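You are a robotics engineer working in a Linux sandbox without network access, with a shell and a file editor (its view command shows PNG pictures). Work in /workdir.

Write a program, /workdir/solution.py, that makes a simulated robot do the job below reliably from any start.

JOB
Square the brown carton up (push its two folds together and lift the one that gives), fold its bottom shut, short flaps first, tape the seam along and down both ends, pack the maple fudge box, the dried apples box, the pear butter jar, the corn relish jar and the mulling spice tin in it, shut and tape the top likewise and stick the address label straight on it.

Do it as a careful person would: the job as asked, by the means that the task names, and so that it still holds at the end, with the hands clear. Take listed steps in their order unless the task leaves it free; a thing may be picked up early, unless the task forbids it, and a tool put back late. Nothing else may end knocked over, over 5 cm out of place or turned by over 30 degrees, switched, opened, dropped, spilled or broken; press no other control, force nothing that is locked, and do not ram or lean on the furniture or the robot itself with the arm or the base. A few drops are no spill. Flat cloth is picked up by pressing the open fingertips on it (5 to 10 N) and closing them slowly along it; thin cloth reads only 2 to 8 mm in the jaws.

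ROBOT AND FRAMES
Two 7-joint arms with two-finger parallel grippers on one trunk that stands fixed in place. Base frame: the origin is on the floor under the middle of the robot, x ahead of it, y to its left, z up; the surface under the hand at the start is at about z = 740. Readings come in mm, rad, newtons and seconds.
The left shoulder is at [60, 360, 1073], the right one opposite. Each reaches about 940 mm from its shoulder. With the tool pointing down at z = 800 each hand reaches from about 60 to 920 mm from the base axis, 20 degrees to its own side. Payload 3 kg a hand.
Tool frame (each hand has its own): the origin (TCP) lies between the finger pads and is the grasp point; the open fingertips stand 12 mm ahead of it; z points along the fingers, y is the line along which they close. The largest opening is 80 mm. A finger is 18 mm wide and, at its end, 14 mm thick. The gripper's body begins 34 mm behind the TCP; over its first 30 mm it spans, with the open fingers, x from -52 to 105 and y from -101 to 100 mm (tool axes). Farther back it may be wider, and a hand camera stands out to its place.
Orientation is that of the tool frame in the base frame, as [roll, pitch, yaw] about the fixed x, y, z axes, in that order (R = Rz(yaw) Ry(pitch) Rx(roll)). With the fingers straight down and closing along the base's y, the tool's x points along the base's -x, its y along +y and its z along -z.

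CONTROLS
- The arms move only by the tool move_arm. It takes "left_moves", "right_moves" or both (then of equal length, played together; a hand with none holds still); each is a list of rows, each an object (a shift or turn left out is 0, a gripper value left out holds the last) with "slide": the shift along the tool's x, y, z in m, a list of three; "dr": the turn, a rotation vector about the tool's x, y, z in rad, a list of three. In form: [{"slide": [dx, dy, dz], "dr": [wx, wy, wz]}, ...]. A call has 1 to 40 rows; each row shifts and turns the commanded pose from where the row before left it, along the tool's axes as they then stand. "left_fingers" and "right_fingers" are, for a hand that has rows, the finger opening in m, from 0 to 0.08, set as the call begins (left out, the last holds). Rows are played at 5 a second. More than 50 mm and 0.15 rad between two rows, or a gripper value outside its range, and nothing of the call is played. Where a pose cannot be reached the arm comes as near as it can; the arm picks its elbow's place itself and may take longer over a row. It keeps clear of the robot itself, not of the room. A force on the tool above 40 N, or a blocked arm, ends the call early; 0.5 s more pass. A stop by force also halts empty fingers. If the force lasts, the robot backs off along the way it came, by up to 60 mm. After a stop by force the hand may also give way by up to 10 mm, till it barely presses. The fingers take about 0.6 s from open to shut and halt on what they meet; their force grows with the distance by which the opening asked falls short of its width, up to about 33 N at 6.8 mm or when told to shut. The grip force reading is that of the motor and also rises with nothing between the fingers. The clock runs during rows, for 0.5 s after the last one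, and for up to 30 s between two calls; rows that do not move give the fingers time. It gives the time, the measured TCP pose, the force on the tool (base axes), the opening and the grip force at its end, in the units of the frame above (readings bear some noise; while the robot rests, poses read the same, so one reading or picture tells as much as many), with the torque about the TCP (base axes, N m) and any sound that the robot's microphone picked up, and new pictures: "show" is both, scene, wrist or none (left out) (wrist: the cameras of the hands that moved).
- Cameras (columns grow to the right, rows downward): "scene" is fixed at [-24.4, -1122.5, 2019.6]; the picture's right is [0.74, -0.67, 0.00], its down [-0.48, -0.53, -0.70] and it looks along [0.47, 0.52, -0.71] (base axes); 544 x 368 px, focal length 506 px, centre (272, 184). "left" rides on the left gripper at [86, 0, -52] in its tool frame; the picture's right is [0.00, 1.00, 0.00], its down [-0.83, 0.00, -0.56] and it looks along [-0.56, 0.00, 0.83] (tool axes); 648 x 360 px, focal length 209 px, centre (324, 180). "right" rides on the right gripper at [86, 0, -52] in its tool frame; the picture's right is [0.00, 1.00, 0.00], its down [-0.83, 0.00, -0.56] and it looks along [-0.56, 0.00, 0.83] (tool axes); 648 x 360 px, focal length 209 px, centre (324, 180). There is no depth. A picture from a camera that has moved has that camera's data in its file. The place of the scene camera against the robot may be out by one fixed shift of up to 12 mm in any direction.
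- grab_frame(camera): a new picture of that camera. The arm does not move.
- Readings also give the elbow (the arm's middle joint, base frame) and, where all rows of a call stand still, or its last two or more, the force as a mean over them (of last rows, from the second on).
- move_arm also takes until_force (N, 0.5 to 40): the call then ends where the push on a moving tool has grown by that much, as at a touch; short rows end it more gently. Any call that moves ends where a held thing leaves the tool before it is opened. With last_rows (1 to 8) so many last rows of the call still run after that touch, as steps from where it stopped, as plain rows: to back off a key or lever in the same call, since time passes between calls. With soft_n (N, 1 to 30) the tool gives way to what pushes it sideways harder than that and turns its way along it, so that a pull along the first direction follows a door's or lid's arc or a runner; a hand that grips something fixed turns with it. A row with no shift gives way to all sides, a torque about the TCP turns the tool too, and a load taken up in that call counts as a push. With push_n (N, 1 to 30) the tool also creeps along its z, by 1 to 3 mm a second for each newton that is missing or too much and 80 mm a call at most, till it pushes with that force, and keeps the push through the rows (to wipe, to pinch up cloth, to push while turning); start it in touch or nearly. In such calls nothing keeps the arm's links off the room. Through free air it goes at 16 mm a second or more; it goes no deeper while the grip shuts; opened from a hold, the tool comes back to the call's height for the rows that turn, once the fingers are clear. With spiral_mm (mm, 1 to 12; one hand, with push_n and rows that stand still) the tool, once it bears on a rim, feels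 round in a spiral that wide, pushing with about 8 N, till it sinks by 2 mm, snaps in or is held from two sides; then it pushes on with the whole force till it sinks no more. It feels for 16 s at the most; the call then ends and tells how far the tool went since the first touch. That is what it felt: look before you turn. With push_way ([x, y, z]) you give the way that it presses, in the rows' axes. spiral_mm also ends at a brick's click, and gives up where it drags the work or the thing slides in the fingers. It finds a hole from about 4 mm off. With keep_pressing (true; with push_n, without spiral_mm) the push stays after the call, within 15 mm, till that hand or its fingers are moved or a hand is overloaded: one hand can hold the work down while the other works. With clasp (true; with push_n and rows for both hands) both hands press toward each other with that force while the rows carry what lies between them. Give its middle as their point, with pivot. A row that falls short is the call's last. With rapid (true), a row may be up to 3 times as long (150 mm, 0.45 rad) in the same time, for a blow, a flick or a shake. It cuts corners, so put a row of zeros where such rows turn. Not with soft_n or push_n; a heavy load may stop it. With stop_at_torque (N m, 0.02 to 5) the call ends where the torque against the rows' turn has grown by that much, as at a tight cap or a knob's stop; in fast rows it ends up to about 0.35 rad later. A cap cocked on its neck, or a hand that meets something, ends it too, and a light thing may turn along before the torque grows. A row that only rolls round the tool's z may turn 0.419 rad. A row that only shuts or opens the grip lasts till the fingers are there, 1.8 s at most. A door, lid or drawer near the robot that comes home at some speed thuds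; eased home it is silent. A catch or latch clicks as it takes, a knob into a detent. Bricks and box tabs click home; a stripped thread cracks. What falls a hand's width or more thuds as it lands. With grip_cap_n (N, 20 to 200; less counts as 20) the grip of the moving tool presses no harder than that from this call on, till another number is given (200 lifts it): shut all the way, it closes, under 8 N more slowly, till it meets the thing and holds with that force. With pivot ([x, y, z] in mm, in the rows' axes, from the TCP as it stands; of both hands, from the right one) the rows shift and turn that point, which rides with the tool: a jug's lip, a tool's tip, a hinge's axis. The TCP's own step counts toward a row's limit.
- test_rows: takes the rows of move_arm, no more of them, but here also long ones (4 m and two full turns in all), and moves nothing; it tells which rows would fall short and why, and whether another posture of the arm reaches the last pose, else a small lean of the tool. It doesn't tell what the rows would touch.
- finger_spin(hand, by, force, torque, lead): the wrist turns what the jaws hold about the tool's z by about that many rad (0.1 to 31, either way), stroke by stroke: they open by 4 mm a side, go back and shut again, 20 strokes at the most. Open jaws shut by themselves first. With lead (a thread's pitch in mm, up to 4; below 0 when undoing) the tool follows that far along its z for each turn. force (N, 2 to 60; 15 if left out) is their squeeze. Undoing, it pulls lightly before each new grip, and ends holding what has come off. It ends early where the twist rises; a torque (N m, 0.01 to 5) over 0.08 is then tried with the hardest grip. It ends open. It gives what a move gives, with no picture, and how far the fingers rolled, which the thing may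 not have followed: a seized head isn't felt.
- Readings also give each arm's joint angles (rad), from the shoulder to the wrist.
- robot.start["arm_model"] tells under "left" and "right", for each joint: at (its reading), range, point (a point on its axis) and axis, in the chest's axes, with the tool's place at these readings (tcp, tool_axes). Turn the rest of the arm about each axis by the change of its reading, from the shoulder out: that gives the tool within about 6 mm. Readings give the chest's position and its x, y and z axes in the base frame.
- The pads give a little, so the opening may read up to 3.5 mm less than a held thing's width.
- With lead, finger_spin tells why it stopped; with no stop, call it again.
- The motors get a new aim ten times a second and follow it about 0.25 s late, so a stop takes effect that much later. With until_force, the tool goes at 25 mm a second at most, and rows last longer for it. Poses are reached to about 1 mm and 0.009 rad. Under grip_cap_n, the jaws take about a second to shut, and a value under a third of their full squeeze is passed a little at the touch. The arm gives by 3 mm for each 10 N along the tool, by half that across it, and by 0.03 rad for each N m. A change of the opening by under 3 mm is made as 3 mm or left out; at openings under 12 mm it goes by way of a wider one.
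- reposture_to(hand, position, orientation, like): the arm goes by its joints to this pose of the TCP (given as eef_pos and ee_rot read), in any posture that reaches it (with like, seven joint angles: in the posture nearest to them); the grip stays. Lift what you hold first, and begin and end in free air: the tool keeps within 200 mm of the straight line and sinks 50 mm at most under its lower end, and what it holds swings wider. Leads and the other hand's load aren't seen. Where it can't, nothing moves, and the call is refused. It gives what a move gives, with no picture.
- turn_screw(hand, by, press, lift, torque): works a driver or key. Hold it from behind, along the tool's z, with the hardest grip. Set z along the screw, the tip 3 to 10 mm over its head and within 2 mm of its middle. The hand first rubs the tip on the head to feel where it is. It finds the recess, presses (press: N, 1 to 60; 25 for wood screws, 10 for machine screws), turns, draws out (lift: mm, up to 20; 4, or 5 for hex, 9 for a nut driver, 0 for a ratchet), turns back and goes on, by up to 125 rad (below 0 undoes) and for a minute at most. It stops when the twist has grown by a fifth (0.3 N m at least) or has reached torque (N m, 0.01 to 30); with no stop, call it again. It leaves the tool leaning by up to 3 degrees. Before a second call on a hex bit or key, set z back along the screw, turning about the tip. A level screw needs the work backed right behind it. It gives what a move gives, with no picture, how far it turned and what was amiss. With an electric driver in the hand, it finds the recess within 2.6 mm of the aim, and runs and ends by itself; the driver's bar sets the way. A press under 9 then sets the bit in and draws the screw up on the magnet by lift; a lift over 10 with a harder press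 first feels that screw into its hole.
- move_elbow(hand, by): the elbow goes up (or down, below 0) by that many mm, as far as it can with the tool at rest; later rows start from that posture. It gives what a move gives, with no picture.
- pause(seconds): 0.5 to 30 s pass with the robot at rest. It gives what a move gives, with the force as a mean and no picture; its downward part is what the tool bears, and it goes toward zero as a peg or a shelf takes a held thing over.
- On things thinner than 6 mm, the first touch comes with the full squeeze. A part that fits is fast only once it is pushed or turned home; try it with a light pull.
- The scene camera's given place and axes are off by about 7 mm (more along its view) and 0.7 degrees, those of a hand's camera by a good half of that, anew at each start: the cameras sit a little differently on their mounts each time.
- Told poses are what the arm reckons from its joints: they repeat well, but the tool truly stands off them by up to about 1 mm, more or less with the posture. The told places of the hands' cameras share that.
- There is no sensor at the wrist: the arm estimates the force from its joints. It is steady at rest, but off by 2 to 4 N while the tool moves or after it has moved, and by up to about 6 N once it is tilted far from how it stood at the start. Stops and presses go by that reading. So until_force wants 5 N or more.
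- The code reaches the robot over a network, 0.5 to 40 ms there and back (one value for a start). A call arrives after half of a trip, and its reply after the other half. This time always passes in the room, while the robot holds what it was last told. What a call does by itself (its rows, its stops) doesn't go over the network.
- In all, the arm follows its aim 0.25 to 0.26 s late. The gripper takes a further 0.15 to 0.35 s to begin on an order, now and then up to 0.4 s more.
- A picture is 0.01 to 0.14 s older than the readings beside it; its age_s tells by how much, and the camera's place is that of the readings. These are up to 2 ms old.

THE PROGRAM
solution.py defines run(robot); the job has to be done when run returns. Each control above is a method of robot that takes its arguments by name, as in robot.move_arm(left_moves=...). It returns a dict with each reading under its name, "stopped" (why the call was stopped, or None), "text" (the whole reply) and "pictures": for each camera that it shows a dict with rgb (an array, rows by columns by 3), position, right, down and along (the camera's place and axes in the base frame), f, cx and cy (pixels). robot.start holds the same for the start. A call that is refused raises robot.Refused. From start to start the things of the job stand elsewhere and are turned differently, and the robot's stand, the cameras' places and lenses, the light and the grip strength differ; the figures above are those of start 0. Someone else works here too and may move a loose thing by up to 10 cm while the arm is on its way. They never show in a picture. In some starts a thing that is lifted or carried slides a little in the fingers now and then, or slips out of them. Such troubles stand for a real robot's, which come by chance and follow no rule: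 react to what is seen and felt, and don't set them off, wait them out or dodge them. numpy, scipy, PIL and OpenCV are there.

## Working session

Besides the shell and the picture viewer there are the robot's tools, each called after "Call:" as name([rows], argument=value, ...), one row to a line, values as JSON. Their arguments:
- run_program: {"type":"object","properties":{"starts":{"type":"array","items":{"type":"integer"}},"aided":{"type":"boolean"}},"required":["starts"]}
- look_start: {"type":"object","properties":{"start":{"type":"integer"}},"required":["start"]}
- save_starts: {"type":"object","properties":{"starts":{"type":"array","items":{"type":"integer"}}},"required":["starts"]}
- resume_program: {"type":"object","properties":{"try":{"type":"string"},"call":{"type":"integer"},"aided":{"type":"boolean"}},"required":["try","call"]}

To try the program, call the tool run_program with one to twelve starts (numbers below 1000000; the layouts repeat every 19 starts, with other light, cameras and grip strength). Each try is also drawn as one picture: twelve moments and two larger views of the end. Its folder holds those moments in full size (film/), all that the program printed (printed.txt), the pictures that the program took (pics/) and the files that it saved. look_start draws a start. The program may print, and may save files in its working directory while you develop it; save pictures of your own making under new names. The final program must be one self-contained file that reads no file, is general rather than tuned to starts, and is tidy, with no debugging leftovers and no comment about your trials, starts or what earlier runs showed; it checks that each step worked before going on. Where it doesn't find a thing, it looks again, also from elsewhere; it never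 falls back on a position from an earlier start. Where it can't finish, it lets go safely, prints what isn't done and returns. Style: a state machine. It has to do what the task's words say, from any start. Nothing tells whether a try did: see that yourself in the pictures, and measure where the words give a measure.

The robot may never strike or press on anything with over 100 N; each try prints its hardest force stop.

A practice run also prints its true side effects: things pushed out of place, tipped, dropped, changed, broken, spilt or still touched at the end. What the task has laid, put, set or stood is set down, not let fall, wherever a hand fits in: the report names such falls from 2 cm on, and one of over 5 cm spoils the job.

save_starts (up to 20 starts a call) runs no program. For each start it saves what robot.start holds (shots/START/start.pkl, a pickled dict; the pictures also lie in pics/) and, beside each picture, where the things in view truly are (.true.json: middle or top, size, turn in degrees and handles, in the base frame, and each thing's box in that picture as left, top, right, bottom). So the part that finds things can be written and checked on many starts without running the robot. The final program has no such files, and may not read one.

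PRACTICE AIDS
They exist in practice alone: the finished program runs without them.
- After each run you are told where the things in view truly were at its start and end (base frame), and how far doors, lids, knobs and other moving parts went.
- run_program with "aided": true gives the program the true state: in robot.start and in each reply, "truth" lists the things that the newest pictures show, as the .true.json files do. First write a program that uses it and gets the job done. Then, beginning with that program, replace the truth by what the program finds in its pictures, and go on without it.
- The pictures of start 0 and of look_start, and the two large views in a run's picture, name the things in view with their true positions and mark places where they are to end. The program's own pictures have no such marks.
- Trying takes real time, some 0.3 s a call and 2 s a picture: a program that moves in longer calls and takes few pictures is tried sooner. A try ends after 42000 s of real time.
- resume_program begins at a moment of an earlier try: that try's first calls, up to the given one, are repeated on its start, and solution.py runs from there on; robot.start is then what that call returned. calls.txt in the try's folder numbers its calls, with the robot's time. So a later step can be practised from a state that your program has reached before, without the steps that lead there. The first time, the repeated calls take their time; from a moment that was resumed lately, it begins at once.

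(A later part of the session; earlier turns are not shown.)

```bash
cd /workdir && cat src/60_skills.py
```

```text
# ---------------------------------------------------------------- skills

# Where the two hands look at the table from: x, y, z, yaw and tilt.
STATIONS = [((620, 150, 1010, 0, 0), (620, -380, 1010, 0, 0)),
            ((700, 130, 960, -80, -20), (700, -480, 960, -80, -20)),
            ((620, -20, 960, 60, 5), (700, -450, 960, 80, 5)),
            ((600, 270, 940, -25, 0), (670, -600, 950, 0, 0)),
            ((640, 140, 930, -10, 10), (700, -230, 950, 25, 10))]
LOW_HOVER = 820.0
GUN_UP = Pose((650, -520, 1060), down(0))
GUN_ASIDE = GUN_UP.swung(GUN_UP.p, EX, 75)


def other_hand(hand):
    return RIGHT if hand == LEFT else LEFT


def around(frame, reach):
    x, y, _ = frame.p
    return x - reach, x + reach, y - reach, y + reach


def within(a, b, mm, degrees):
    distance, angle = a.gap(b)
    return distance <= mm and angle <= degrees


def require(condition, otherwise):
    if not condition:
        raise Trouble(otherwise)


class Skills:
    """What the robot knows of the table, and the moves that the steps of the job share."""

    def __init__(self, robot):
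        self.body = Body(robot)
        self.eyes = Eyes(self.body)
        self.layout = self.carton = None
        self.held = {}
        self.handle_seen, self.gun_slide = np.zeros(2), np.zeros(2)

    @property
    def free_height(self):
        """A height of the TCP at which a hand passes over everything."""
        return TABLE + self.carton.top + FLAP + 45 if self.carton else 880.0

    def travel(self, poses, **options):
        self.body.travel(poses, self.free_height, **options)

    def stand_by(self, *hands):
        away = {hand: REST[hand] for hand in hands if not within(self.body.aim[hand], REST[hand], 15, 10)}
        if away:
            self.travel(away, fingers=dict.fromkeys(away, 80))
        for hand in away:
            self.body.rest(hand)

    def visit(self, station):
        """Takes both hands to a station and gives their shots."""
        poses = {hand: Pose((x, y, max(z, self.free_height)), down(yaw, tilt))
                 for hand, (x, y, z, yaw, tilt) in zip(HANDS, station)}
        self.travel(poses, fingers=dict.fromkeys(HANDS, 80))
        return [self.eyes.shoot(hand) for hand in HANDS]

    # ---- the goods

    def carton_room(self):
        return self.carton.solids(self.carton.frame) if self.carton else flat_solids(self.layout.flat)

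    def see_good(self, good, views, reach):
        """Finds a good near where it last stood; tells whether it did."""
        frame = find_good(views, good, around(good.frame, reach), self.layout.obstacles(but=good))
        if frame:
            good.frame = level(*frame.p, good.frame.yaw + (0 if good.round else wrap(frame.yaw - good.frame.yaw, 180)))
        return frame is not None

    def come_over(self, hand, good, pose, opening):
        """Hovers over a good; gives the pose corrected for where it is, or None if it was moved."""
        planned = good.frame
        self.stand_by(other_hand(hand))
        self.travel({hand: pose.raised(LOW_HOVER)}, fingers={hand: opening})
        require(self.see_good(good, self.eyes.look(hand), 110), "the %s is not where it was" % good.name)
        return good.frame @ planned.inv() @ pose if within(good.frame, planned, 7, 7) else None

    def take(self, hand, good, grasp):
        """Closes a hand on a good; tells whether it did."""
        pose = self.come_over(hand, good, grasp_pose(good, good.frame, grasp), good.width + SPARE_OPENING)
        if pose is None:
            return False
        require(self.body.go(hand, pose.raised(LOW_HOVER), pose, step=10, until_force=12),
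                "the fingers met something over the %s" % good.name)
        width = self.body.grip(hand, 0, grip_cap_n=20)
        require(-12 < width - good.width < 4, "the %s is not in the jaws" % good.name)
        self.held[hand] = good, pose
        return True

    def load(self, hand):
        """The solids of the good that a hand carries."""
        good, taken_at = self.held[hand]
        return good.solids(self.body.pose(hand) @ taken_at.inv() @ good.frame)

    def still_holds(self, hand):
        good, _ = self.held[hand]
        require(self.body.width(hand) > good.width - 12, "the %s has slipped out" % good.name)

    def set_down(self, hand, pose):
        """Lowers the held good from above a pose till it stands, lets go and rises."""
        good, _ = self.held[hand]
        self.still_holds(hand)
        self.body.go(hand, pose.moved(EZ * 16), step=15)
        self.body.go(hand, pose.moved(-EZ * 2), step=3, until_force=7)
        self.body.grip(hand, good.width + SPARE_OPENING, grip_cap_n=200)
        del self.held[hand]
        self.body.go(hand, self.body.aim[hand].raised(LOW_HOVER + 15), step=15)

    def park(self, good, hand, grasp, spot):
        if self.take(hand, good, grasp):
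            start, goal = self.body.aim[hand], grasp_pose(good, spot, grasp._replace(yaw=spot.yaw, roll=0))
            lift = 200 if self.carton else carry_height(good, start, goal, self.layout.obstacles(but=good))
            self.body.shift(hand, EZ * 25, step=8)
            self.body.travel({hand: goal.moved(EZ * lift)}, start.p[2] + lift, step=25)
            good.frame = spot
            self.set_down(hand, goal)
            require(self.see_good(good, self.eyes.look(hand), 50), "the %s is not where it was put" % good.name)

    def draw_out(self, good, hand, pose, shift):
        pose = self.come_over(hand, good, pose, 0)
        if pose:
            self.body.go(hand, pose.raised(LOW_HOVER), pose.moved(EZ * 4), step=10, until_force=12)
            self.body.go(hand, pose.moved(-EZ * 3), pose.moved(shift - EZ * 3), step=4)
            self.body.go(hand, self.body.aim[hand].raised(LOW_HOVER + 15), step=15)
            good.frame = good.frame.moved(shift / 2)
            require(self.see_good(good, self.eyes.look(hand), 80), "the %s is not where it was drawn" % good.name)

    def make_ready(self, goods):
        """Moves one of these goods toward a place from which it can be packed."""
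        for plan, move in ((self.layout.parking_move, self.park), (self.layout.sliding_move, self.draw_out)):
            for good in goods:
                how = plan(good, self.carton_room())
                if how:
                    return move(good, *how)
        raise Trouble("there is no way to move the %s" % goods[0].name)

    # ---- the carton

    def see_flat(self, views):
        """Finds the flat carton near where it last lay; tells whether it has stayed there."""
        before = self.layout.flat
        frame, score = fit(lying_solids(2), before, views, 110, 15, 10.0)
        require(score > 0.25, "the flat carton is not where it was")
        self.layout.flat = frame
        return within(frame, before, 8, 4)

    def see_lying(self, views, angles):
        """Finds the lying carton and gives how far it stands open."""
        self.layout.flat, opened, score = find_lying_carton(views, self.layout.flat, angles)
        require(score > 0.25, "the lying carton is not where it was")
        return opened

    def see_carton(self, views, flaps=None, skews=(0,)):
        """Measures the standing carton; tells whether it has stayed where it was."""
        before = self.carton.frame
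        score = self.carton.measure(views, 110, flaps or {}, skews)
        if score < 0.25:
            self.carton.frame = before
            raise Trouble("the carton does not stand where it did")
        return within(self.carton.frame, before, 8, 4)

    def watch_pose(self, hand):
        """A pose from which a hand looks down at the carton over one of its corners."""
        carton, side = self.carton, 1 if hand == RIGHT else -1
        height = max(carton.top + 130, self.free_height - TABLE)
        return Pose(carton.frame.at(-130 * side, 120 * side, height), down(carton.frame.yaw - 131 + 90 * side))

    def watch(self, flaps=None, skews=(0,)):
        """Measures the carton from two opposite corners, and gives the views."""
        self.travel({hand: self.watch_pose(hand) for hand in HANDS}, fingers=dict.fromkeys(HANDS, 80))
        views = self.eyes.look(*HANDS)
        self.see_carton(views, flaps, skews)
        return views

    def approach(self, hovers, fingers):
        """Brings hands to poses that go by the carton's place; tells whether it has stayed there."""
        self.travel(hovers, fingers=fingers)
        return self.see_carton(self.eyes.look(*HANDS))

    def on_flap(self, side, angle, radius, tilt, along=0.0, edge=None):
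        """The pose with the fingertips on the outer face of an upper flap, were it at this angle."""
        if edge is None:
            edge = np.interp(angle + tilt - 90, (-8, 8), (-9, 9))
        return tips_at(self.carton.on_flap(side, angle, radius, along), down(self.carton.inward(side), tilt), edge)

    def carry_by_flap(self, side, goal):
        """Pinches an upright flap with the right hand and takes the carton to a goal."""
        carton, body = self.carton, self.body

        def pinch(radius):
            angle = carton.upper[side]
            return Pose(carton.on_flap(side, angle, radius, face=0), down(carton.inward(side) + 90))

        self.stand_by(LEFT)
        if self.approach({RIGHT: pinch(110)}, {RIGHT: 40}):
            require(body.go(RIGHT, pinch(110), pinch(60), step=10, until_force=10), "the fingers met the flap's edge")
            require(2 < body.grip(RIGHT, 0) < 6, "the flap is not in the jaws")
            start = body.aim[RIGHT]
            end = goal @ carton.frame.inv() @ start
            body.go(RIGHT, start.moved(EZ * 3), end.moved(EZ * 3), end, step=10, swing=4)
            carton.frame = goal
            body.grip(RIGHT, 40)
            body.shift(RIGHT, EZ * 60, step=20)

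    def draw_by_top(self, goal):
        """Presses on the shut top with the right hand and draws the carton to a goal."""
        carton, body = self.carton, self.body

        def palm(height):
            return tips_at(carton.over(0, 0, height), down(carton.frame.yaw - 180))

        self.stand_by(LEFT)
        if self.approach({RIGHT: palm(70)}, {RIGHT: 80}):
            body.go(RIGHT, palm(70), palm(8), step=20)
            body.go(RIGHT, palm(-6), step=4)
            carton.frame = goal
            body.go(RIGHT, palm(-6), step=8, swing=3)
            body.go(RIGHT, palm(60), step=15)

    # ---- the tape gun

    def see_gun(self, views):
        """Finds the gun near where it last lay; tells whether it has stayed there."""
        before = self.layout.gun
        frame, score = fit(gun_solids(), before, views, 110, 15)
        require(score > 0.4, "the tape gun is not where it was")
        self.layout.gun = frame
        return within(frame, before, 8, 4)

    def see_handle(self):
        view, = self.eyes.look(RIGHT)
        return find_handle(view, self.body.pose(RIGHT))

    def gun_sits_well(self):
        """Measures how far the gun has slid in the jaws."""
        require(self.body.width(RIGHT) > 15, "the tape gun has slipped out")
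        slide = self.see_handle() - self.handle_seen
        if (np.abs(slide - self.gun_slide) > (7, 3)).any():
            self.gun_slide = slide
        return (np.abs(self.gun_slide) < (10, 6)).all()

    def lay_gun_down(self):
        body, pose = self.body, self.layout.gun @ gun_grip(self.gun_slide)
        body.go(RIGHT, pose.moved(EZ * 15), step=12)
        body.go(RIGHT, pose.moved(-EZ), step=3, until_force=12)
        body.grip(RIGHT, 55)
        del self.held[RIGHT]
        body.go(RIGHT, body.aim[RIGHT].raised(860), step=20)

    def return_gun(self):
        """Takes the gun from free air to its place."""
        self.body.go(RIGHT, GUN_ASIDE, GUN_UP, step=20, swing=4)
        self.gun_sits_well()
        self.body.go(RIGHT, (self.layout.gun @ gun_grip(self.gun_slide)).moved(EZ * 70), step=20, swing=4)
        self.body.settle(RIGHT)
        self.gun_sits_well()
        self.lay_gun_down()

    def take_gun(self):
        """Lifts the gun by its handle and swings it out; takes it anew if it slides."""
        body = self.body
        for _ in range(6):
            for height in (920, 835):
                body.travel({RIGHT: (self.layout.gun @ gun_grip()).raised(height)}, height, fingers={RIGHT: 55})
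                stayed = self.see_gun(self.eyes.look(RIGHT))
            if not stayed:
                continue
            pose = self.layout.gun @ gun_grip()
            require(body.go(RIGHT, pose.raised(835), pose, step=10, until_force=12), "the fingers met the tape gun")
            require(abs(body.grip(RIGHT, 0, grip_cap_n=200) - 22) < 3, "the tape gun is not in the jaws")
            self.held[RIGHT] = None, pose
            self.handle_seen, self.gun_slide = self.see_handle(), np.zeros(2)
            body.shift(RIGHT, EZ * 30, step=5)
            if not self.gun_sits_well():
                self.lay_gun_down()
                continue
            body.go(RIGHT, pose.raised(850), GUN_UP, step=14, swing=3)
            body.go(RIGHT, GUN_ASIDE, swing=4)
            if self.gun_sits_well():
                return
            self.return_gun()
        raise Trouble("the tape gun does not stay in the jaws")

    def roller_pose(self, x, height, lean):
        """The pose that has the gun's roller at a point along the seam, the gun leaning forward."""
        seam = self.carton.frame.R[:, 0]
        s, c = sin_cos(lean)
        R = axes(np.cross(EZ, seam), -EZ * c - seam * s)
        return Pose(self.carton.over(x, 0, height) - R @ ROLLER, R) @ gun_grip(self.gun_slide)

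    def roll(self, *points, step=4.0, swing=3.0):
        self.body.go(RIGHT, *(self.roller_pose(*point) for point in points), step=step, swing=swing)

    def bear_on(self, point, lean, way, lag):
        """Advances the roller till it lags behind its aim; gives the aim that presses by this lag."""
        point, way = vec(*point), vec(*way)
        for _ in range(8):
            self.roll((*point, lean), step=3)
            roller = self.body.pose(RIGHT) @ gun_grip(self.gun_slide).inv() @ ROLLER
            behind = (point - (self.carton.frame.inv() @ roller - EZ * self.carton.top)[[0, 2]]) @ way
            if behind > 0.55 * lag:
                return point + way * (lag - behind)
            point = point + way * 3
        raise Trouble("the roller does not meet the carton")
```

```bash
cd /workdir && cat src/70_job.py
```

```text
# ---------------------------------------------------------------- the job

ENDS = {LEFT: NEAR_END, RIGHT: FAR_END}
SIDES = {LEFT: LEFT_SIDE, RIGHT: RIGHT_SIDE}
STEPS = ("square the carton up", "fold the bottom shut", "tape the bottom", "pack the goods",
         "fold the top shut", "tape the top", "stick the label on")


def nip(frame, along, height, pitch=40.0):
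    """The pose with the fingertips at the edge of a sheet that runs along the x of a frame."""
    s, c = sin_cos(pitch)
    return tips_at(frame.at(along, 0, height), axes(frame.R[:, 0] * c - EZ * s, frame.R[:, 1]))


def clasp(frame, height, rolled, dip, gap):
    """The poses of two hands whose fingertips are a gap away from the long walls."""
    across = frame.R[:, 1]
    reach = HALF_WIDE + BOARD + gap + 9 * abs(sin_cos(dip)[0])
    return {hand: tips_at(frame.at(0, side * reach, height),
                          turn(across, -rolled) @ down(yaw_of(-side * across), 90 - dip))
            for hand, side in ((LEFT, -1), (RIGHT, 1))}


class Job(Skills):
    """The state machine: each state does one step, checks it and gives the name of the next."""

    def __init__(self, robot):
        super().__init__(robot)
        self.state = "survey"
        self.troubles = collections.Counter()
        self.visits = collections.Counter()
        self.done = set()
        self.shots, self.tools = [], []
        self.opened = 0.0

    def step(self):
        state = self.state
        self.visits[state] += 1
        try:
            require(self.visits[state] <= 30, "the step does not come to an end")
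            self.state = getattr(self, state)()
        except (Trouble, self.body.robot.Refused) as trouble:
            print("%s: %s" % (state.replace("_", " "), trouble))
            self.troubles[state] += 1
            self.state = "give_up"

    def give_up(self):
        print("Not done: " + "; ".join(step for step in STEPS if step not in self.done))

    # ---- making room

    def survey(self):
        """Looks at the table, from one more place each time, and plans where the work is done."""
        seen = len(self.shots) // 2
        for station in STATIONS[seen:max(3, seen + 1)]:
            self.shots += self.visit(station)
            self.tools += [(self.body.pose(hand), self.body.width(hand)) for hand in HANDS]
        require(self.eyes.calibrate(self.shots, self.tools), "the cameras do not see the finger pads")
        views = [self.eyes.develop(shot) for shot in self.shots]
        front, left = find_table_edges(views)
        area = front, 950, -500, left
        label, flat = find_label(views, area), find_flat_carton(views, area)
        gun = find_gun(views, (front, 950, -900, -300))
        require(label and flat and gun, "the label, the carton or the tape gun is not in sight")
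        taken, goods = feeder_solids(label) + gun_solids(gun), the_goods()
        for good in goods:
            good.frame = find_good(views, good, area, taken)
            require(good.frame, "the %s is not in sight" % good.name)
            taken += good.solids(good.frame)
        self.layout = Layout(self.body, (front, left), label, gun, flat, goods)
        self.shots = []
        return "clear"

    def clear(self):
        """Moves one good out of the way, till all stand where they can be packed from."""
        goods = [good for good in self.layout.goods if not self.layout.is_ready(good)]
        if not goods:
            return "drag"
        self.make_ready(sorted(goods, key=lambda good: -good.frame.p[1]))
        return "clear"

    def drag(self):
        """Draws the flat carton to where its near flaps stand out over the table's edge."""
        layout, body = self.layout, self.body

        def palm(frame, height):
            return tips_at(frame.at(110, 0, height), down(frame.yaw + 90))

        self.stand_by(LEFT)
        self.travel({RIGHT: palm(layout.flat, 160)}, fingers={RIGHT: 80})
        self.see_flat(self.eyes.look(RIGHT))
        off = layout.flat_site.inv() @ layout.flat
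        if abs(off.p[0]) < 12 and abs(off.p[1]) < 5 and abs(off.yaw) < 3:
            return "square"
        body.go(RIGHT, palm(layout.flat, 70))
        if self.see_flat(self.eyes.look(RIGHT)):
            require(body.go(RIGHT, palm(layout.flat, 22), step=10, until_force=12), "the fingers met something")
            body.go(RIGHT, palm(layout.flat, 5), step=4)
            path = drag_path(layout.flat, layout.flat_site, layout.obstacles())
            body.go(RIGHT, *(palm(frame, 5) for frame in path), step=12, swing=3)
            layout.flat = layout.flat_site
            body.go(RIGHT, palm(layout.flat, 50), step=15)
        return "drag"

    # ---- squaring up

    def at_fold(self, hand, x, height, tilt=0.0):
        """The pose with the fingertips against a fold of the lying carton."""
        flat = self.layout.flat
        return tips_at(flat.at(x, 0, height), down(flat.yaw + (180 if hand == RIGHT else 0), tilt), edge=-9)

    def lifting_fold(self, opened, inward=0.0):
        """The pose that has the right fold raised by an angle."""
        s, c = sin_cos(opened)
        radius = np.interp(opened, (80, 100), (150, 140))
        lower = np.interp(opened, (80, 100), (7, -3))
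        return self.at_fold(RIGHT, HALF_LONG - inward + radius * c + BOARD * s, radius * s - lower)

    def square(self):
        """Pushes the two folds together and lifts the right one, which gives."""
        body = self.body

        def push(keys, **options):
            return body.follow({LEFT: [self.at_fold(LEFT, *left) for left, _ in keys],
                                RIGHT: [self.at_fold(RIGHT, *right) for _, right in keys]}, **options)

        def arc(angles):
            tilts = [min(28, angle / 2) for angle in angles]
            inward = np.interp(angles, (18, 30, 45), (12, 7, 5))
            body.follow({LEFT: [self.at_fold(LEFT, -110, 1 + 9 * tilt / 28, tilt) for tilt in tilts],
                         RIGHT: [self.lifting_fold(*key) for key in zip(angles, inward)]}, step=12, swing=4)

        self.travel({LEFT: self.at_fold(LEFT, -122, 70), RIGHT: self.at_fold(RIGHT, 272, 70)},
                    fingers=dict.fromkeys(HANDS, 60))
        if not self.see_flat(self.eyes.look(*HANDS)):
            return "drag"
        require(push([((-122, 70), (272, 70)), ((-120, 6), (270, 6))], step=10, until_force=12),
                "the fingers met something beside the carton")
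        push([((-112, 3, -1), (260, 2, 2)), ((-108, -2, -1), (254, 2, 2)), ((-108, -2, -1), (224, 2, 2))], step=2)
        require(body.force(RIGHT) @ self.layout.flat.R[:, 0] > 12, "the folds are not between the hands")
        push([((-108, 0.3 * tilt - 2, tilt), (224, height, -tilt)) for height, tilt in
              ((2, 0), (6, 0), (10, 1), (15, 2), (20, 3), (25, 4), (30, 6), (40, 9))], step=2, swing=1)
        arc(np.arange(21, 76, 3))
        arc(np.arange(72, 23, -3))
        push([((-125, 12, 10), (262, 58, 0)), ((-135, 140, 0), (280, 140, 0))], step=15)
        self.opened = self.see_lying(self.eyes.look(*HANDS), np.arange(2, 50, 6))
        require(self.opened > 14, "the carton has not opened")
        return "stand"

    def stand(self):
        """Holds the carton by a flap, bends it past square so that it stays open, and stands it up."""
        layout, body = self.layout, self.body

        def pinch(inside):
            flat = layout.flat
            return Pose(flat.at(35, inside - LONG_HINGE - FLAP, 2), axes(flat.R[:, 1], -flat.R[:, 0]))

        body.go(LEFT, body.aim[LEFT].raised(900), pinch(-60).raised(900), pinch(-45), opening=28)
        body.settle(LEFT)
        before = layout.flat
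        self.opened = self.see_lying(self.eyes.look(*HANDS), self.opened + np.array([-4, 0, 4]))
        require(pinch(10 + TIP).p[0] < layout.front - 2, "the flap does not stand out over the table's edge")
        require(body.go(LEFT, pinch(-25), pinch(10), step=8, until_force=10), "the fingers met the flap's edge")
        require(2 < body.grip(LEFT, 0) < 6, "the flap is not in the jaws")
        outward = layout.flat.R[:, 0]
        first = self.lifting_fold(self.opened).moved(outward * 15)
        body.go(RIGHT, first.moved(outward * 15 + EZ * 60), first, step=20, opening=60)
        angles = [*np.arange(self.opened, 135, 5), *np.arange(135, 64, -5)]
        body.go(RIGHT, *map(self.lifting_fold, angles), step=15)
        body.go(RIGHT, body.aim[RIGHT].moved(outward * 50), body.aim[RIGHT].moved(outward * 130 + EZ * 80))
        self.opened = self.see_lying(self.eyes.look(RIGHT), np.arange(45, 100, 6))
        require(self.opened > 60, "the carton does not stay open")
        self.stand_by(RIGHT)

        grip, hinge = body.aim[LEFT], -outward
        body.shift(LEFT, EZ * 80, step=12)
        body.go(LEFT, *(Pose(grip.p + shift, turn(hinge, angle) @ grip.R)
                        for shift, angle in (((16, 30, 208), 45), ((36, 50, 288), 90))), step=15, swing=4)
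        site = level(*layout.work_site.p, FIRST_YAW)
        self.carton = Carton(site, self.opened)

        def hanging(height, lean):
            return Pose(site.at(-17, 74, height), turn(site.R[:, 0], lean) @ down(FIRST_YAW + 178))

        body.go(LEFT, hanging(285, 3), step=15, swing=5)
        require(body.width(LEFT) > 2, "the carton has slipped out")
        body.go(LEFT, hanging(258, 3), hanging(251, 0), step=4, until_force=8)
        body.grip(LEFT, 30)
        body.go(LEFT, hanging(330, 0))
        return "bottom_short"

    # ---- shutting

    def bottom_short(self):
        """Pushes both short flaps down at once, which also brings the carton square."""
        carton, body = self.carton, self.body

        def pushing(inside, height, tilt=55):
            return {hand: tips_at(carton.on_flap(end, 0, height, face=0) + heading(carton.inward(end)) * inside,
                                  down(carton.inward(end), tilt), inset=8) for hand, end in ENDS.items()}

        self.watch(skews=range(-4, 5))
        if not self.approach(pushing(-60, 110, 20), dict.fromkeys(HANDS, 40)):
            return "bottom_short"
        body.together([pushing(-60, 110, 20), pushing(-40, 55)], step=20)
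        body.together([pushing(*key) for key in ((-10, 55), (10, 53), (22, 46), (24, 30), (24, 15), (24, 0))], step=8)
        body.together([pushing(24, 30), pushing(-30, 70), pushing(-60, 130, 20)], step=20)
        carton.skew, carton.upper = 88, [0, 55, 0, 55]
        self.watch(dict.fromkeys(ENDS.values(), (0, 90)), range(-2, 3))
        require(min(carton.upper[end] for end in ENDS.values()) > 40, "a short flap has not stayed down")
        require(abs(carton.skew - 90) < 8, "the carton is not square")
        self.done.add("square the carton up")
        return "turn"

    def turn(self):
        """Turns the carton so that its seam points at the robot."""
        if within(self.carton.frame, self.layout.work_site, 14, 5):
            return "long_flaps"
        self.carry_by_flap(RIGHT_SIDE, self.layout.work_site)
        self.watch()
        return "turn"

    def long_flaps(self):
        """Folds the long flaps over the short ones, and leaves the left hand on them."""
        carton, body = self.carton, self.body
        folded_out = carton.upper[RIGHT_SIDE] < -30

        def over_short_flaps(height):
            return tips_at(carton.over(0, -42, height), down(carton.frame.yaw + 90))

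        def right_flap(keys):
            return [self.on_flap(RIGHT_SIDE, *key, -28, 9 if key[0] > -40 else None) for key in keys]

        def hook(angle, radius):
            finger = carton.frame.R[:, 1] * (40 + np.clip(angle / 3, 0, 4))
            return tips_at(carton.on_flap(LEFT_SIDE, angle, radius, 62) + finger,
                           down(carton.inward(NEAR_END), 28), edge=9)

        if not self.approach({LEFT: over_short_flaps(110), RIGHT: right_flap([(-50, 170, 40)])[0]},
                             {LEFT: 80, RIGHT: 70}):
            return "long_flaps"
        way_in = [(-95, 120, 55), (-98, 58, 60)] if folded_out else [(-30, 100, 65), (-22, 72, 78)]
        body.follow({LEFT: [over_short_flaps(110), over_short_flaps(55)], RIGHT: right_flap(way_in)}, step=30)
        body.go(LEFT, over_short_flaps(-7), step=8)
        keys = [(-75, 56, 62), (-50, 58, 68), (-25, 54, 74), (0, 62, 78)] if folded_out else [(0, 68, 78)]
        keys += [(15, 62, 78), (30, 57, 78), (45, 53, 78), (62, 49, 82), (78, 45, 86), (94, 42, 89)]
        body.go(RIGHT, *right_flap(keys), step=6)
        body.go(LEFT, over_short_flaps(60), over_short_flaps(120), step=20)
        if folded_out:
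            def left_flap(keys):
                return [self.on_flap(LEFT_SIDE, *key, 20) for key in keys]

            body.go(LEFT, *left_flap([(-40, 170, 20), (-95, 120, 50), (-98, 58, 55)]), step=30)
            body.go(LEFT, *left_flap([(angle, 56, 55) for angle in (-75, -50, -25, 0, 25)] + [(50, 52, 55)]), step=8)
            body.go(LEFT, *left_flap([(0, 80, 50), (-10, 130, 30)]), step=30)
        body.go(LEFT, hook(-8, 125), hook(-20, 66), step=30)
        body.go(LEFT, *(hook(*key) for key in ((0, 64), (20, 60), (45, 52), (70, 44), (92, 40))), step=6)
        across = carton.frame.R[:, 1]
        body.go(RIGHT, *(body.aim[RIGHT].moved(EZ * 8 + across * out) for out in (3, 73)), step=30)
        body.shift(LEFT, EZ * -7, step=4)
        carton.upper = list(SHUT)
        body.travel({RIGHT: self.watch_pose(RIGHT)}, TABLE + carton.top + 100, fingers={RIGHT: 80})
        self.see_carton(self.eyes.look(*HANDS), dict.fromkeys(SIDES.values(), (-30, 93)))
        require(min(carton.upper) > 78, "a long flap is not down")
        carton.upper = list(SHUT)
        self.done.add("fold the top shut" if carton.lower == SHUT else "fold the bottom shut")
        return "tape"

    def tape(self):
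        """Runs the tape up the far end, along the seam and down the near end."""
        carton, body = self.carton, self.body
        seam, across, _ = carton.frame.R.T

        def holding(y, height):
            return tips_at(carton.over(30, y, height), down(carton.inward(LEFT_SIDE), 55), edge=9)

        self.stand_by(RIGHT)
        self.take_gun()
        self.roll((-165, 40, -10), (-140, -52, -22), step=16, swing=4)
        body.settle(RIGHT)
        self.gun_sits_well()
        far, _ = self.bear_on((-117, -52), -22, (1, 0), 4.5)
        self.roll((far, -50, -22), (far, -4, -22), (far, 9, -22), (far + 6, 16, -18), (far + 16, 16, -10))
        self.gun_sits_well()
        _, high = self.bear_on((far + 16, 9), -10, (0, -1), 3.3)
        self.roll((far + 110, high, -10), step=5)

        body.shift(LEFT, EZ * 35 + seam * 20, step=8)
        body.settle(LEFT)
        body.shift(LEFT, seam * 20 - across * 140, opening=20)
        body.go(LEFT, holding(-110, 40), holding(-62, 12), step=30)
        body.go(LEFT, holding(-62, -5), step=4)

        self.gun_sits_well()
        near = far + 236.5
        self.roll((near - 80, high, 0), (near - 40, high, 12), (near - 16, high + 1, 22), (near - 3, high + 1, 30),
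                  (near + 7, 2, 40), (near + 8, -8, 50), (near + 5, -15, 55))
        near, _ = self.bear_on((near - 4, -16), 55, (-1, 0), 3.5)
        self.roll((near, -56, 55))
        for lean in (44, 39, 35, 31, 27):
            self.roll((near + (44 - lean) * 0.3, -56, lean), swing=2)
            if body.heard("snap"):
                break
        else:
            raise Trouble("the tape has not been cut")
        self.roll((150, -56, lean), step=5)
        self.roll((200, 0, 30), step=12)
        body.shift(LEFT, EZ * 40, step=8)
        self.stand_by(LEFT)
        self.roll((180, 100, 20), (0, 100, 0), (-150, 100, 0), step=25, swing=6)
        self.return_gun()
        self.stand_by(RIGHT)
        self.watch()
        self.done.add("tape the top" if carton.lower == SHUT else "tape the bottom")
        return "label" if carton.lower == SHUT else "flip"

    def flip(self):
        """Takes the carton between the fingertips of both hands and rolls it over."""
        carton, body = self.carton, self.body
        low, dip, squeeze = 104.0, 16.0, -4.0
        high = carton.top - BOARD / 2 - low
        if not self.approach(clasp(carton.frame, 250, 0, 55, 70), dict.fromkeys(HANDS, 80)):
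            return "flip"
        start, goal = carton.frame, self.layout.work_site
        body.together([clasp(start, 190, 0, 35, 45), clasp(start, low + 30, 0, dip + 4, 20),
                       clasp(start, low, 0, dip, 12)], step=15)
        body.settle(*HANDS)
        body.together([clasp(start, low, 0, dip, squeeze)], step=4)
        body.together([clasp(start, low + 40, 0, dip, squeeze)], step=6)
        body.together([clasp(start.toward(goal, min(1, rolled / 60)),
                             np.interp(rolled, (0, 40, 100, 180), (low + 40, 190, 180, high + 40)),
                             rolled, np.interp(rolled, (0, 90), (dip, -dip)), squeeze)
                       for rolled in range(10, 181, 10)], step=12, swing=4)
        body.together([clasp(goal, high, 180, -dip, squeeze)], step=6)
        body.together([clasp(goal, high, 180, -dip, 10)], step=4)
        carton.frame, carton.skew, carton.upper, carton.lower = goal, 180 - carton.skew, list(STRAIGHT), SHUT
        body.together([clasp(goal, 150, 180, -25, 50), clasp(goal, 300, 180, -55, 110)])
        self.stand_by(*HANDS)
        self.watch(skews=range(-2, 3))
        return "fold_out"

    def fold_out(self):
        """Bends the long flaps outward, so that a hand fits into the carton."""
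        carton, body = self.carton, self.body

        def spreading(angle, radius):
            edge = np.interp(angle, (-100, -50), (-9, 9))
            return {hand: tips_at(carton.on_flap(side, angle, radius, face=-1), down(carton.inward(side), 15), edge)
                    for hand, side in SIDES.items()}

        if not self.approach(spreading(6, 115), dict.fromkeys(HANDS, 60)):
            return "fold_out"
        body.together([spreading(6, 115), spreading(8, 60)], step=15)
        body.together([spreading(*key) for key in ((0, 60), (-20, 58), (-45, 55), (-70, 52), (-90, 50),
                                                   (-105, 48), (-120, 46), (-135, 45), (-155, 45))], step=6)
        body.together([spreading(*key) for key in ((-120, 50), (-90, 55), (-60, 70), (-50, 130))], step=10)
        carton.upper = [-78, 0, -78, 0]
        self.watch(dict.fromkeys(SIDES.values(), (-110, 10)))
        require(max(carton.upper[side] for side in SIDES.values()) < -62, "a long flap has not stayed out")
        return "pack"

    def pack(self):
        """Puts the next good into the carton."""
        carton, body = self.carton, self.body
        good = next((good for good in self.layout.goods if not good.packed), None)
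        if good is None:
            self.done.add("pack the goods")
            return "top_short"
        grasp = self.layout.packing_grasp(good, self.carton_room())
        if grasp is None:
            self.make_ready([good])
            return "pack"
        if not self.take(LEFT, good, grasp):
            return "pack"
        x, y, pitch = SLOTS[good.name]
        end = FAR_END if x > 0 else NEAR_END
        lowest = 82 + abs(pitch) / 4

        def over_slot(height):
            outward = np.interp(height, (lowest, lowest + 14), (0, 6)) if good.round else 0
            pose = grasp_pose(good, carton.frame @ Pose((x, y - outward, 0)), grasp._replace(yaw=carton.inward(end)))
            return pose.raised(TABLE + height)

        beside = Pose(carton.frame.at(-30, 270, self.free_height - TABLE), down(carton.inward(RIGHT_SIDE), 15))
        body.shift(LEFT, EZ * 25, step=8)
        self.travel({LEFT: over_slot(self.free_height - TABLE), RIGHT: beside}, step=30)
        self.still_holds(LEFT)
        self.see_carton(self.eyes.look(*HANDS, hidden=self.load(LEFT)))
        body.go(LEFT, over_slot(self.free_height - TABLE), over_slot(175), step=20)
        require(body.go(LEFT, over_slot(lowest + 22), step=5, until_force=8), "the %s does not go in" % good.name)
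        body.go(LEFT, over_slot(lowest + 14), over_slot(lowest), step=3, until_force=20)
        require(body.pose(LEFT).p[2] < TABLE + lowest + 6, "the %s does not go down" % good.name)
        self.still_holds(LEFT)
        body.grip(LEFT, good.width + 4, grip_cap_n=200)
        del self.held[LEFT]
        good.packed = True
        body.go(LEFT, body.aim[LEFT].raised(TABLE + 125), step=10)
        body.go(LEFT, body.aim[LEFT].raised(self.free_height))
        self.eyes.look(LEFT)
        return "pack"

    def top_short(self):
        """Folds the short flaps down from above, so far that they stay low."""
        carton, body = self.carton, self.body

        def pushing(angle, radius):
            return {LEFT: self.on_flap(NEAR_END, angle, radius, 12),
                    RIGHT: self.on_flap(FAR_END, angle, radius, np.interp(angle, (-15, 20), (-4, 4)))}

        self.watch(dict.fromkeys(SIDES.values(), (-110, -40)))
        if not self.approach(pushing(-10, 115), dict.fromkeys(HANDS, 50)):
            return "top_short"
        body.together([pushing(-10, 115), pushing(-14, 60)], step=15)
        body.together([pushing(*key) for key in ((0, 58), (20, 56), (45, 50), (70, 42), (90, 34),
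                                                 (105, 30), (120, 30))], step=6)
        body.together([pushing(*key) for key in ((90, 28), (40, 40), (-10, 80), (-15, 130))], step=15)
        carton.upper[FAR_END] = carton.upper[NEAR_END] = 55
        self.watch(dict.fromkeys(ENDS.values(), (0, 90)))
        require(min(carton.upper[end] for end in ENDS.values()) > 35, "a short flap has not stayed down")
        return "long_flaps"

    # ---- the label

    def label(self):
        """Peels the label off its feeder, lays it along the seam and wipes it down."""
        layout, carton, body = self.layout, self.carton, self.body
        lane = hand_solids(20, nip(layout.label, -8, LABEL_HIGH + 18)) + hand_solids(20, nip(layout.label, 11, LABEL_HIGH))
        if clearance(lane, self.carton_room()) < 10:
            sites = (level(layout.front + 110, y, TABLE, 180) for y in range(-100, -400, -15))
            self.draw_by_top(next(site for site in sites if clearance(lane, carton.solids(site)) > 28))
            self.watch()
            return "label"
        self.stand_by(RIGHT)
        self.travel({LEFT: nip(layout.label, -50, LABEL_HIGH + 90, 45)}, fingers={LEFT: 20})
        sheet = layout.label.moved(EZ * LABEL_HIGH)
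        body.go(LEFT, nip(sheet, -20, 45), step=20)
        body.go(LEFT, nip(sheet, -8, 18), nip(sheet, 11, 0), step=5)
        body.grip(LEFT, 0)
        peeled = [nip(sheet, 23 + run - (11 + run) / 2, (11 + run) * 0.866) for run in (30, 60, 95)]
        body.go(LEFT, *peeled, nip(sheet, 40, 130), step=4)
        place = carton.frame @ level(LABEL_LONG / 2, -28, carton.top, 180)
        body.go(LEFT, nip(sheet, 40, 160), nip(place, 42, 120), step=20, swing=4)
        body.settle(LEFT)
        body.go(LEFT, *(nip(place, *key) for key in ((42, 70), (38, 60), (28, 45), (20, 28), (15, 18))), step=4)
        body.grip(LEFT, 8)
        body.go(LEFT, nip(place, -10, 20), step=4)
        body.go(LEFT, nip(place, -40, 60), step=8)
        return "wipe"

    def wipe(self):
        """Presses the label down from its middle to both ends."""
        carton, body = self.carton, self.body

        def finger(x, height):
            return tips_at(carton.over(x, -28, height), down(carton.inward(NEAR_END), 30), edge=9)

        body.go(LEFT, finger(60, 70), finger(0, 25), opening=0)
        for opening in (0, 26, 48):
            body.grip(LEFT, opening)
            for end in (-1, 1):
                body.go(LEFT, finger(0, 8), finger(0, -3), finger(end * 60, -3), step=5)
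                body.go(LEFT, finger(end * 60, 14), finger(0, 14), step=20)
        body.go(LEFT, finger(0, 80))
        self.watch()
        self.done.add("stick the label on")
        return "finish"

    def finish(self):
        self.stand_by(*HANDS)


def run(robot):
    job = Job(robot)
    while job.state:
        job.step()
```

```bash
cd /workdir && cat src/30_vision.py
```

```text
# ---------------------------------------------------------------- solids

class Solid:
    """A convex outline, drawn out from low to high along the z of its frame."""

    def __init__(self, frame, outline, low, high):
        count = len(outline)
        self.corners = frame @ np.vstack([np.c_[outline, np.full(count, z)] for z in (low, high)])
        along = np.roll(outline, -1, 0) - outline
        sides = np.c_[along[:, 1], -along[:, 0], np.zeros(count)]
        sides /= np.linalg.norm(sides, axis=1, keepdims=True)
        self.normals = np.vstack([sides, -EZ, EZ]) @ frame.R.T
        self.offsets = (self.corners @ self.normals.T).max(0)
        i = np.arange(count)
        j = (i + 1) % count
        self.ends = np.vstack([np.c_[i, j], np.c_[i, j] + count, np.c_[j, j + count]])
        self.faces = np.vstack([np.c_[i, 0 * i + count], np.c_[i, 0 * i + count + 1], np.c_[i, j]])

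    def edges(self, eye, spacing):
        """Points on the edges that show from the eye, and their directions."""
        facing = (self.normals @ eye > self.offsets)[self.faces]
        sharp = (self.normals[self.faces[:, 0]] * self.normals[self.faces[:, 1]]).sum(1) < 0.7
        shown = (facing[:, 0] != facing[:, 1]) | (facing.all(1) & sharp)
        points, ways = [np.empty((0, 3))], [np.empty((0, 3))]
        for a, b in self.corners[self.ends[shown]]:
            length = np.linalg.norm(b - a)
            if length > 4:
                count = max(1, round(length / spacing))
                points.append(a + np.outer((np.arange(count) + 0.5) / count, b - a))
                ways.append(np.tile((b - a) / length, (count, 1)))
        return np.vstack(points), np.vstack(ways)

    def hides(self, eye, points):
        """Which of the points lie in or behind this solid, seen from the eye."""
        rate = (points - eye) @ self.normals.T
        share = (self.offsets - 0.3 - self.normals @ eye) / np.where(rate == 0, 1e-9, rate)
        enter = np.where(rate < 0, share, 0).max(1)
        leave = np.where(rate >= 0, share, 1).min(1)
        return enter < np.minimum(leave, 1)

    def distance(self, points):
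        """How far the points are outside, at least; below zero inside."""
        return (points @ self.normals.T - self.offsets).max(-1)

    def wire(self):
        """Points along all edges."""
        return np.vstack([np.linspace(a, b, 2 + int(np.linalg.norm(b - a) / 10))
                          for a, b in self.corners[self.ends]])


def block(low, high, frame=Pose()):
    low, high = np.minimum(low, high), np.maximum(low, high)
    outline = [(low[0], low[1]), (high[0], low[1]), (high[0], high[1]), (low[0], high[1])]
    return Solid(frame, np.array(outline, float), low[2], high[2])


def drum(x, y, radius, low, high, frame=Pose()):
    angles = np.linspace(0, 2 * math.pi, 24, endpoint=False)
    return Solid(frame, np.c_[np.cos(angles), np.sin(angles)] * radius + (x, y), low, high)


def clearance(these, those, enough=30.0):
    """The least gap between two lists of solids, counted up to enough."""
    least = enough
    for a, b in itertools.product(these, those):
        apart = np.maximum(a.corners.min(0) - b.corners.max(0), b.corners.min(0) - a.corners.max(0))
        if apart.max() < least:
            least = min(least, a.distance(b.wire).min(), b.distance(a.wire).min())
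    return least


def hand_solids(opening, frame=Pose()):
    """The gripper: pads, fingers, body, the box on its back and the camera."""
    half = opening / 2
    parts = [((-10, s * half, -12), (10, s * (half + 15), 12)) for s in (1, -1)]
    parts += [((-11, s * half, -25), (11, s * (half + 21), -12)) for s in (1, -1)]
    parts += [((-11, s * half, -38), (11, s * (half + 28), -25)) for s in (1, -1)]
    parts += [((-18, -102, -58), (18, 102, -36)), ((-31, -102, -102), (31, 102, -58)),
              ((-52, -15, -82), (-28, 15, -48)), ((75, -16, -106), (112, 16, -52))]
    return [block(low, high, frame) for low, high in parts]


# ---------------------------------------------------------------- pictures

WOOD = vec(205, 155, 95)
WAYS = 12


class View:
    """One picture, with the place of its camera."""

    def __init__(self, picture, mount=Pose(), gain=1.0):
        R = np.column_stack([picture[key] for key in ("right", "down", "along")])
        self.frame = Pose(picture["position"], Rotation.from_matrix(R).as_matrix()) @ mount
        self.f, self.centre = picture["f"], vec(picture["cx"], picture["cy"]) - 0.5
        self.rgb = np.asarray(picture["rgb"], np.float32) * np.float32(gain)
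        self.free = np.zeros(self.rgb.shape[:2], np.uint8)
        self.free[2:-2, 2:-2] = 1
        self.maps = {}

    def pixels(self, points):
        local = (points - self.frame.p) @ self.frame.R
        depth = local[..., 2:]
        uv = local[..., :2] / np.maximum(depth, 5) * self.f + self.centre
        return np.where(depth > 5, uv, -1000)

    def rays(self, uv):
        local = np.c_[(uv - self.centre) / self.f, np.ones(len(uv))]
        return local / np.linalg.norm(local, axis=1, keepdims=True) @ self.frame.R.T

    def cover(self, solids):
        """Takes the pixels that these solids fill out of the picture."""
        for solid in solids:
            uv = self.pixels(solid.wire)
            uv = np.clip(uv[uv[:, 0] != -1000], -5000, 5000)
            if len(uv) > 2:
                hull = cv2.convexHull(uv.astype(np.int32))
                cv2.fillConvexPoly(self.free, hull, 0)
                cv2.polylines(self.free, [hull], True, 0, 7)

    def read(self, image, points):
        """The image's values where a grid of points shows."""
        uv = self.pixels(points).astype(np.float32)
        return cv2.remap(image, uv[..., 0], uv[..., 1], cv2.INTER_LINEAR)

    def tones(self):
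        """Brightness, redness and blueness, as logarithms against the wood."""
        if "tones" not in self.maps:
            r, g, b = np.moveaxis(np.log((self.rgb + 20) / (WOOD + 20)), 2, 0)
            self.maps["tones"] = np.dstack([(r + 2 * g + b) / 4, r - g, b - g]).astype(np.float32)
        return self.maps["tones"]

    def edge_maps(self, spread):
        """For each direction, how clearly (0 to 255) an edge runs within spread pixels."""
        if spread not in self.maps:
            if spread:
                size = np.ones((2 * spread + 1,) * 2, np.uint8)
                maps = [cv2.GaussianBlur(cv2.dilate(m, size), (0, 0), 0.6 * spread)
                        for m in self.edge_maps(0)]
            else:
                steps = np.array([self.steps(math.pi * k / WAYS) for k in range(WAYS)])
                clear = np.maximum(steps - 0.6 * np.roll(steps, WAYS // 2, 0), 0)
                maps = np.tanh(np.log1p(clear / (3 * np.median(steps) + 0.002)) / 2) * self.free * 255
            self.maps[spread] = np.array(maps, np.uint8)
        return self.maps[spread]

    def steps(self, angle):
        x, y = np.meshgrid(np.arange(-6, 7), np.arange(-6, 7))
        along = x * math.cos(angle) + y * math.sin(angle)
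        across = y * math.cos(angle) - x * math.sin(angle)
        kernel = across * np.exp(-along ** 2 / 12 - across ** 2 / 1.3)
        change = cv2.filter2D(self.tones(), -1, kernel / (kernel * across).sum())
        return np.sqrt(change ** 2 @ np.float32([1, 2, 2]))


def table_grid(xs, ys, z):
    x, y = np.meshgrid(xs, ys, indexing="ij")
    return np.dstack([x, y, np.full(x.shape, z)]).astype(float)


# ---------------------------------------------------------------- camera mounts

PAD_MIDDLE = vec(0, 5.2, 1.7)


def find_pads(views, guesses):
    """The middles of the black pads: what stays dark in all of a hand's pictures."""
    brightest = np.max([view.rgb.max(2) for view in views], 0)
    dark = ndimage.binary_opening(brightest < 0.42 * np.median(brightest), iterations=2)
    labels, count = ndimage.label(ndimage.binary_fill_holes(dark))
    blobs = [np.argwhere(labels == i + 1)[:, ::-1] for i in range(count)]
    middles = [blob.mean(0) for blob in blobs if 800 < len(blob) < 2800]
    found = [[m for m in middles if np.linalg.norm(m - guess) < 45] for guess in guesses]
    return np.vstack(found) if all(len(near) == 1 for near in found) else None


def table_features(view):
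    """Corner features of the table top, rectified so that they match between views."""
    grid = table_grid(np.arange(450, 1150), np.arange(-850, 450), TABLE + 15)
    grey = view.read(np.clip(view.rgb.mean(2), 0, 255), grid).astype(np.uint8)
    free = view.read(cv2.erode(view.free, np.ones((9, 9), np.uint8)), grid)
    keys, codes = cv2.SIFT_create(2500, contrastThreshold=0.015).detectAndCompute(grey, free)
    spots = np.array([(450 + key.pt[1], key.pt[0] - 850, TABLE + 15) for key in keys])
    return spots.reshape(-1, 3), codes


def matched_rays(views):
    """For each two views, their indices and the rays (camera axes) to features in both."""
    features = [table_features(view) for view in views]
    for i, j in itertools.combinations(range(len(views)), 2):
        (a, a_codes), (b, b_codes) = features[i], features[j]
        if min(len(a), len(b)) < 10:
            continue
        near = (spatial.distance.cdist(a, b) < 60).astype(np.uint8)
        matches = [m[0] for m in cv2.BFMatcher().knnMatch(a_codes, b_codes, 2, mask=near)
                   if len(m) == 2 and m[0].distance < min(260, 0.7 * m[1].distance)]
        if matches:
            spots = a[[m.queryIdx for m in matches]], b[[m.trainIdx for m in matches]]
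            yield [(k, views[k].rays(views[k].pixels(p)) @ views[k].frame.R)
                   for k, p in zip((i, j), spots)]


def find_mounts(shots):
    """How the hands' cameras truly sit against their told places, or None.

    shots holds (hand, view, tool pose, opening). The pads fix where a camera is,
    features seen from two places fix how it is turned.
    """
    views = [shot[1] for shot in shots]
    pads = {}
    for hand in HANDS:
        own = [shot for shot in shots if shot[0] == hand]
        _, view, tool, opening = own[0]
        places = tool @ ((PAD_MIDDLE + (0, opening / 2, 0)) * np.array([(1, -1, 1), (1, 1, 1)]))
        seen = find_pads([shot[1] for shot in own], view.pixels(places))
        if seen is None:
            return None
        pads[hand] = view, places, seen
    pairs = list(matched_rays(views))

    def mounts_of(x):
        return {hand: Pose(v[:3], Rotation.from_rotvec(np.radians(v[3:])).as_matrix())
                for hand, v in zip(HANDS, x.reshape(2, 6))}

    def misfit(x):
        mounts = mounts_of(x)
        frames = [view.frame @ mounts[hand] for hand, view, _, _ in shots]
        parts = [x / np.tile([10, 10, 10, 0.3, 0.3, 0.3], 2)]
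        for hand, (view, places, seen) in pads.items():
            local = (view.frame @ mounts[hand]).inv() @ places
            parts.append(4 * (local[:, :2] / local[:, 2:] * view.f + view.centre - seen).ravel())
        for (i, a_rays), (j, b_rays) in pairs:
            normal = np.cross(a_rays @ frames[i].R.T, b_rays @ frames[j].R.T)
            gap = normal @ (frames[j].p - frames[i].p) / np.linalg.norm(normal, axis=1)
            parts.append(np.sign(gap) * np.sqrt(0.3 * np.log1p((gap / tolerance) ** 2)))
        return np.concatenate(parts)

    x = np.zeros(12)
    for tolerance in (20, 3, 1):
        x = optimize.least_squares(misfit, x).x
    return mounts_of(x)


# ---------------------------------------------------------------- fitting shapes

def outline(solids, frame, view, spacing, screens=()):
    """The visible edge points of a shape, in its own frame, and their ways in the picture."""
    eye = frame.inv() @ view.frame.p
    points, ways = map(np.vstack, zip(*(solid.edges(eye, spacing) for solid in solids)))
    shown = np.ones(len(points), bool)
    for solid in (*solids, *screens):
        shown &= ~solid.hides(eye, points)
    points, ways = points[shown], ways[shown]
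    run = view.pixels(frame @ (points + ways)) - view.pixels(frame @ points)
    return points, np.round(np.arctan2(run[:, 1], run[:, 0]) * WAYS / math.pi).astype(int) % WAYS


def support(view, points, ways, spread):
    """Edge strength at rows of points, and which of them are in sight."""
    maps = view.edge_maps(spread)
    height, width = view.free.shape
    uv = np.clip(view.pixels(points), 0, (width - 1, height - 1)).astype(np.float32)
    u, v = uv[..., 0], uv[..., 1]
    strength = cv2.remap(maps.reshape(-1, width), u, v + np.float32(ways * height), cv2.INTER_LINEAR)
    sight = cv2.remap(view.free, u, v, cv2.INTER_NEAREST)
    return strength * sight / np.float32(255), sight


def edge_score(solids, frame, views, spacing=6.0, screens=(), spread=0):
    """Mean edge strength on the shape's outline, and the length of it that is in sight."""
    total = count = 0.0
    for view in views:
        points, ways = outline(solids, frame, view, spacing, screens)
        if len(points):
            strength, sight = support(view, (frame @ points)[None], ways, spread)
            total, count = total + strength.sum(), count + sight.sum()
    return total / max(count, 1), count * spacing


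def best_places(solids, frame, views, reach, step, turns, spread, spacing, keep=1):
    """The level places within reach of a frame where the shape's edges show best."""
    offsets = np.arange(-reach, reach + step / 2, step)
    shifts = table_grid(offsets, offsets, 0).reshape(-1, 1, 3)
    scores = np.zeros((len(turns), len(shifts)))
    for row, degrees in zip(scores, turns):
        turned = frame.swung(frame.p, EZ, degrees)
        count = np.full(len(shifts), 10.0)
        for view in views:
            points, ways = outline(solids, turned, view, spacing)
            if len(points):
                strength, sight = support(view, turned @ points + shifts, ways, spread)
                row += strength.sum(1)
                count += sight.sum(1)
        row /= np.maximum(count, 0.85 * count[len(shifts) // 2])
    cube = scores.reshape(len(turns), len(offsets), len(offsets))
    peaks = np.flatnonzero(cube == ndimage.maximum_filter(cube, 3))
    peaks = peaks[np.argsort(-scores.flat[peaks])][:keep]
    return [frame.swung(frame.p, EZ, turns[k // len(shifts)]).moved(shifts[k % len(shifts), 0])
            for k in peaks]


def fit(solids, frame, views, reach, swing, spacing=6.0, keep=4):
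    """Searches reach mm and swing degrees round a frame; gives the best frame and its score."""
    radius = max(np.linalg.norm(solid.corners[:, :2], axis=1).max() for solid in solids)
    per_mm = math.degrees(1 / radius)

    def turns(span, step):
        return np.arange(-math.ceil(span / step), math.ceil(span / step) + 1) * step

    step = 3.0 if reach < 50 else 5.0
    results = []
    for place in best_places(solids, frame, views, math.ceil(reach / step) * step, step,
                             turns(swing, 1.5 * step * per_mm), 2, 2 * spacing, keep):
        for fine, spread in ((1.25, 1), (0.4, 0)):
            span = min(swing, 4 * fine * per_mm)
            place, = best_places(solids, place, views, 4 * fine, fine,
                                 turns(span, 1.34 * fine * per_mm), spread, spacing)
        results.append((place, edge_score(solids, place, views, spacing)[0]))
    return max(results, key=lambda result: result[1])
```

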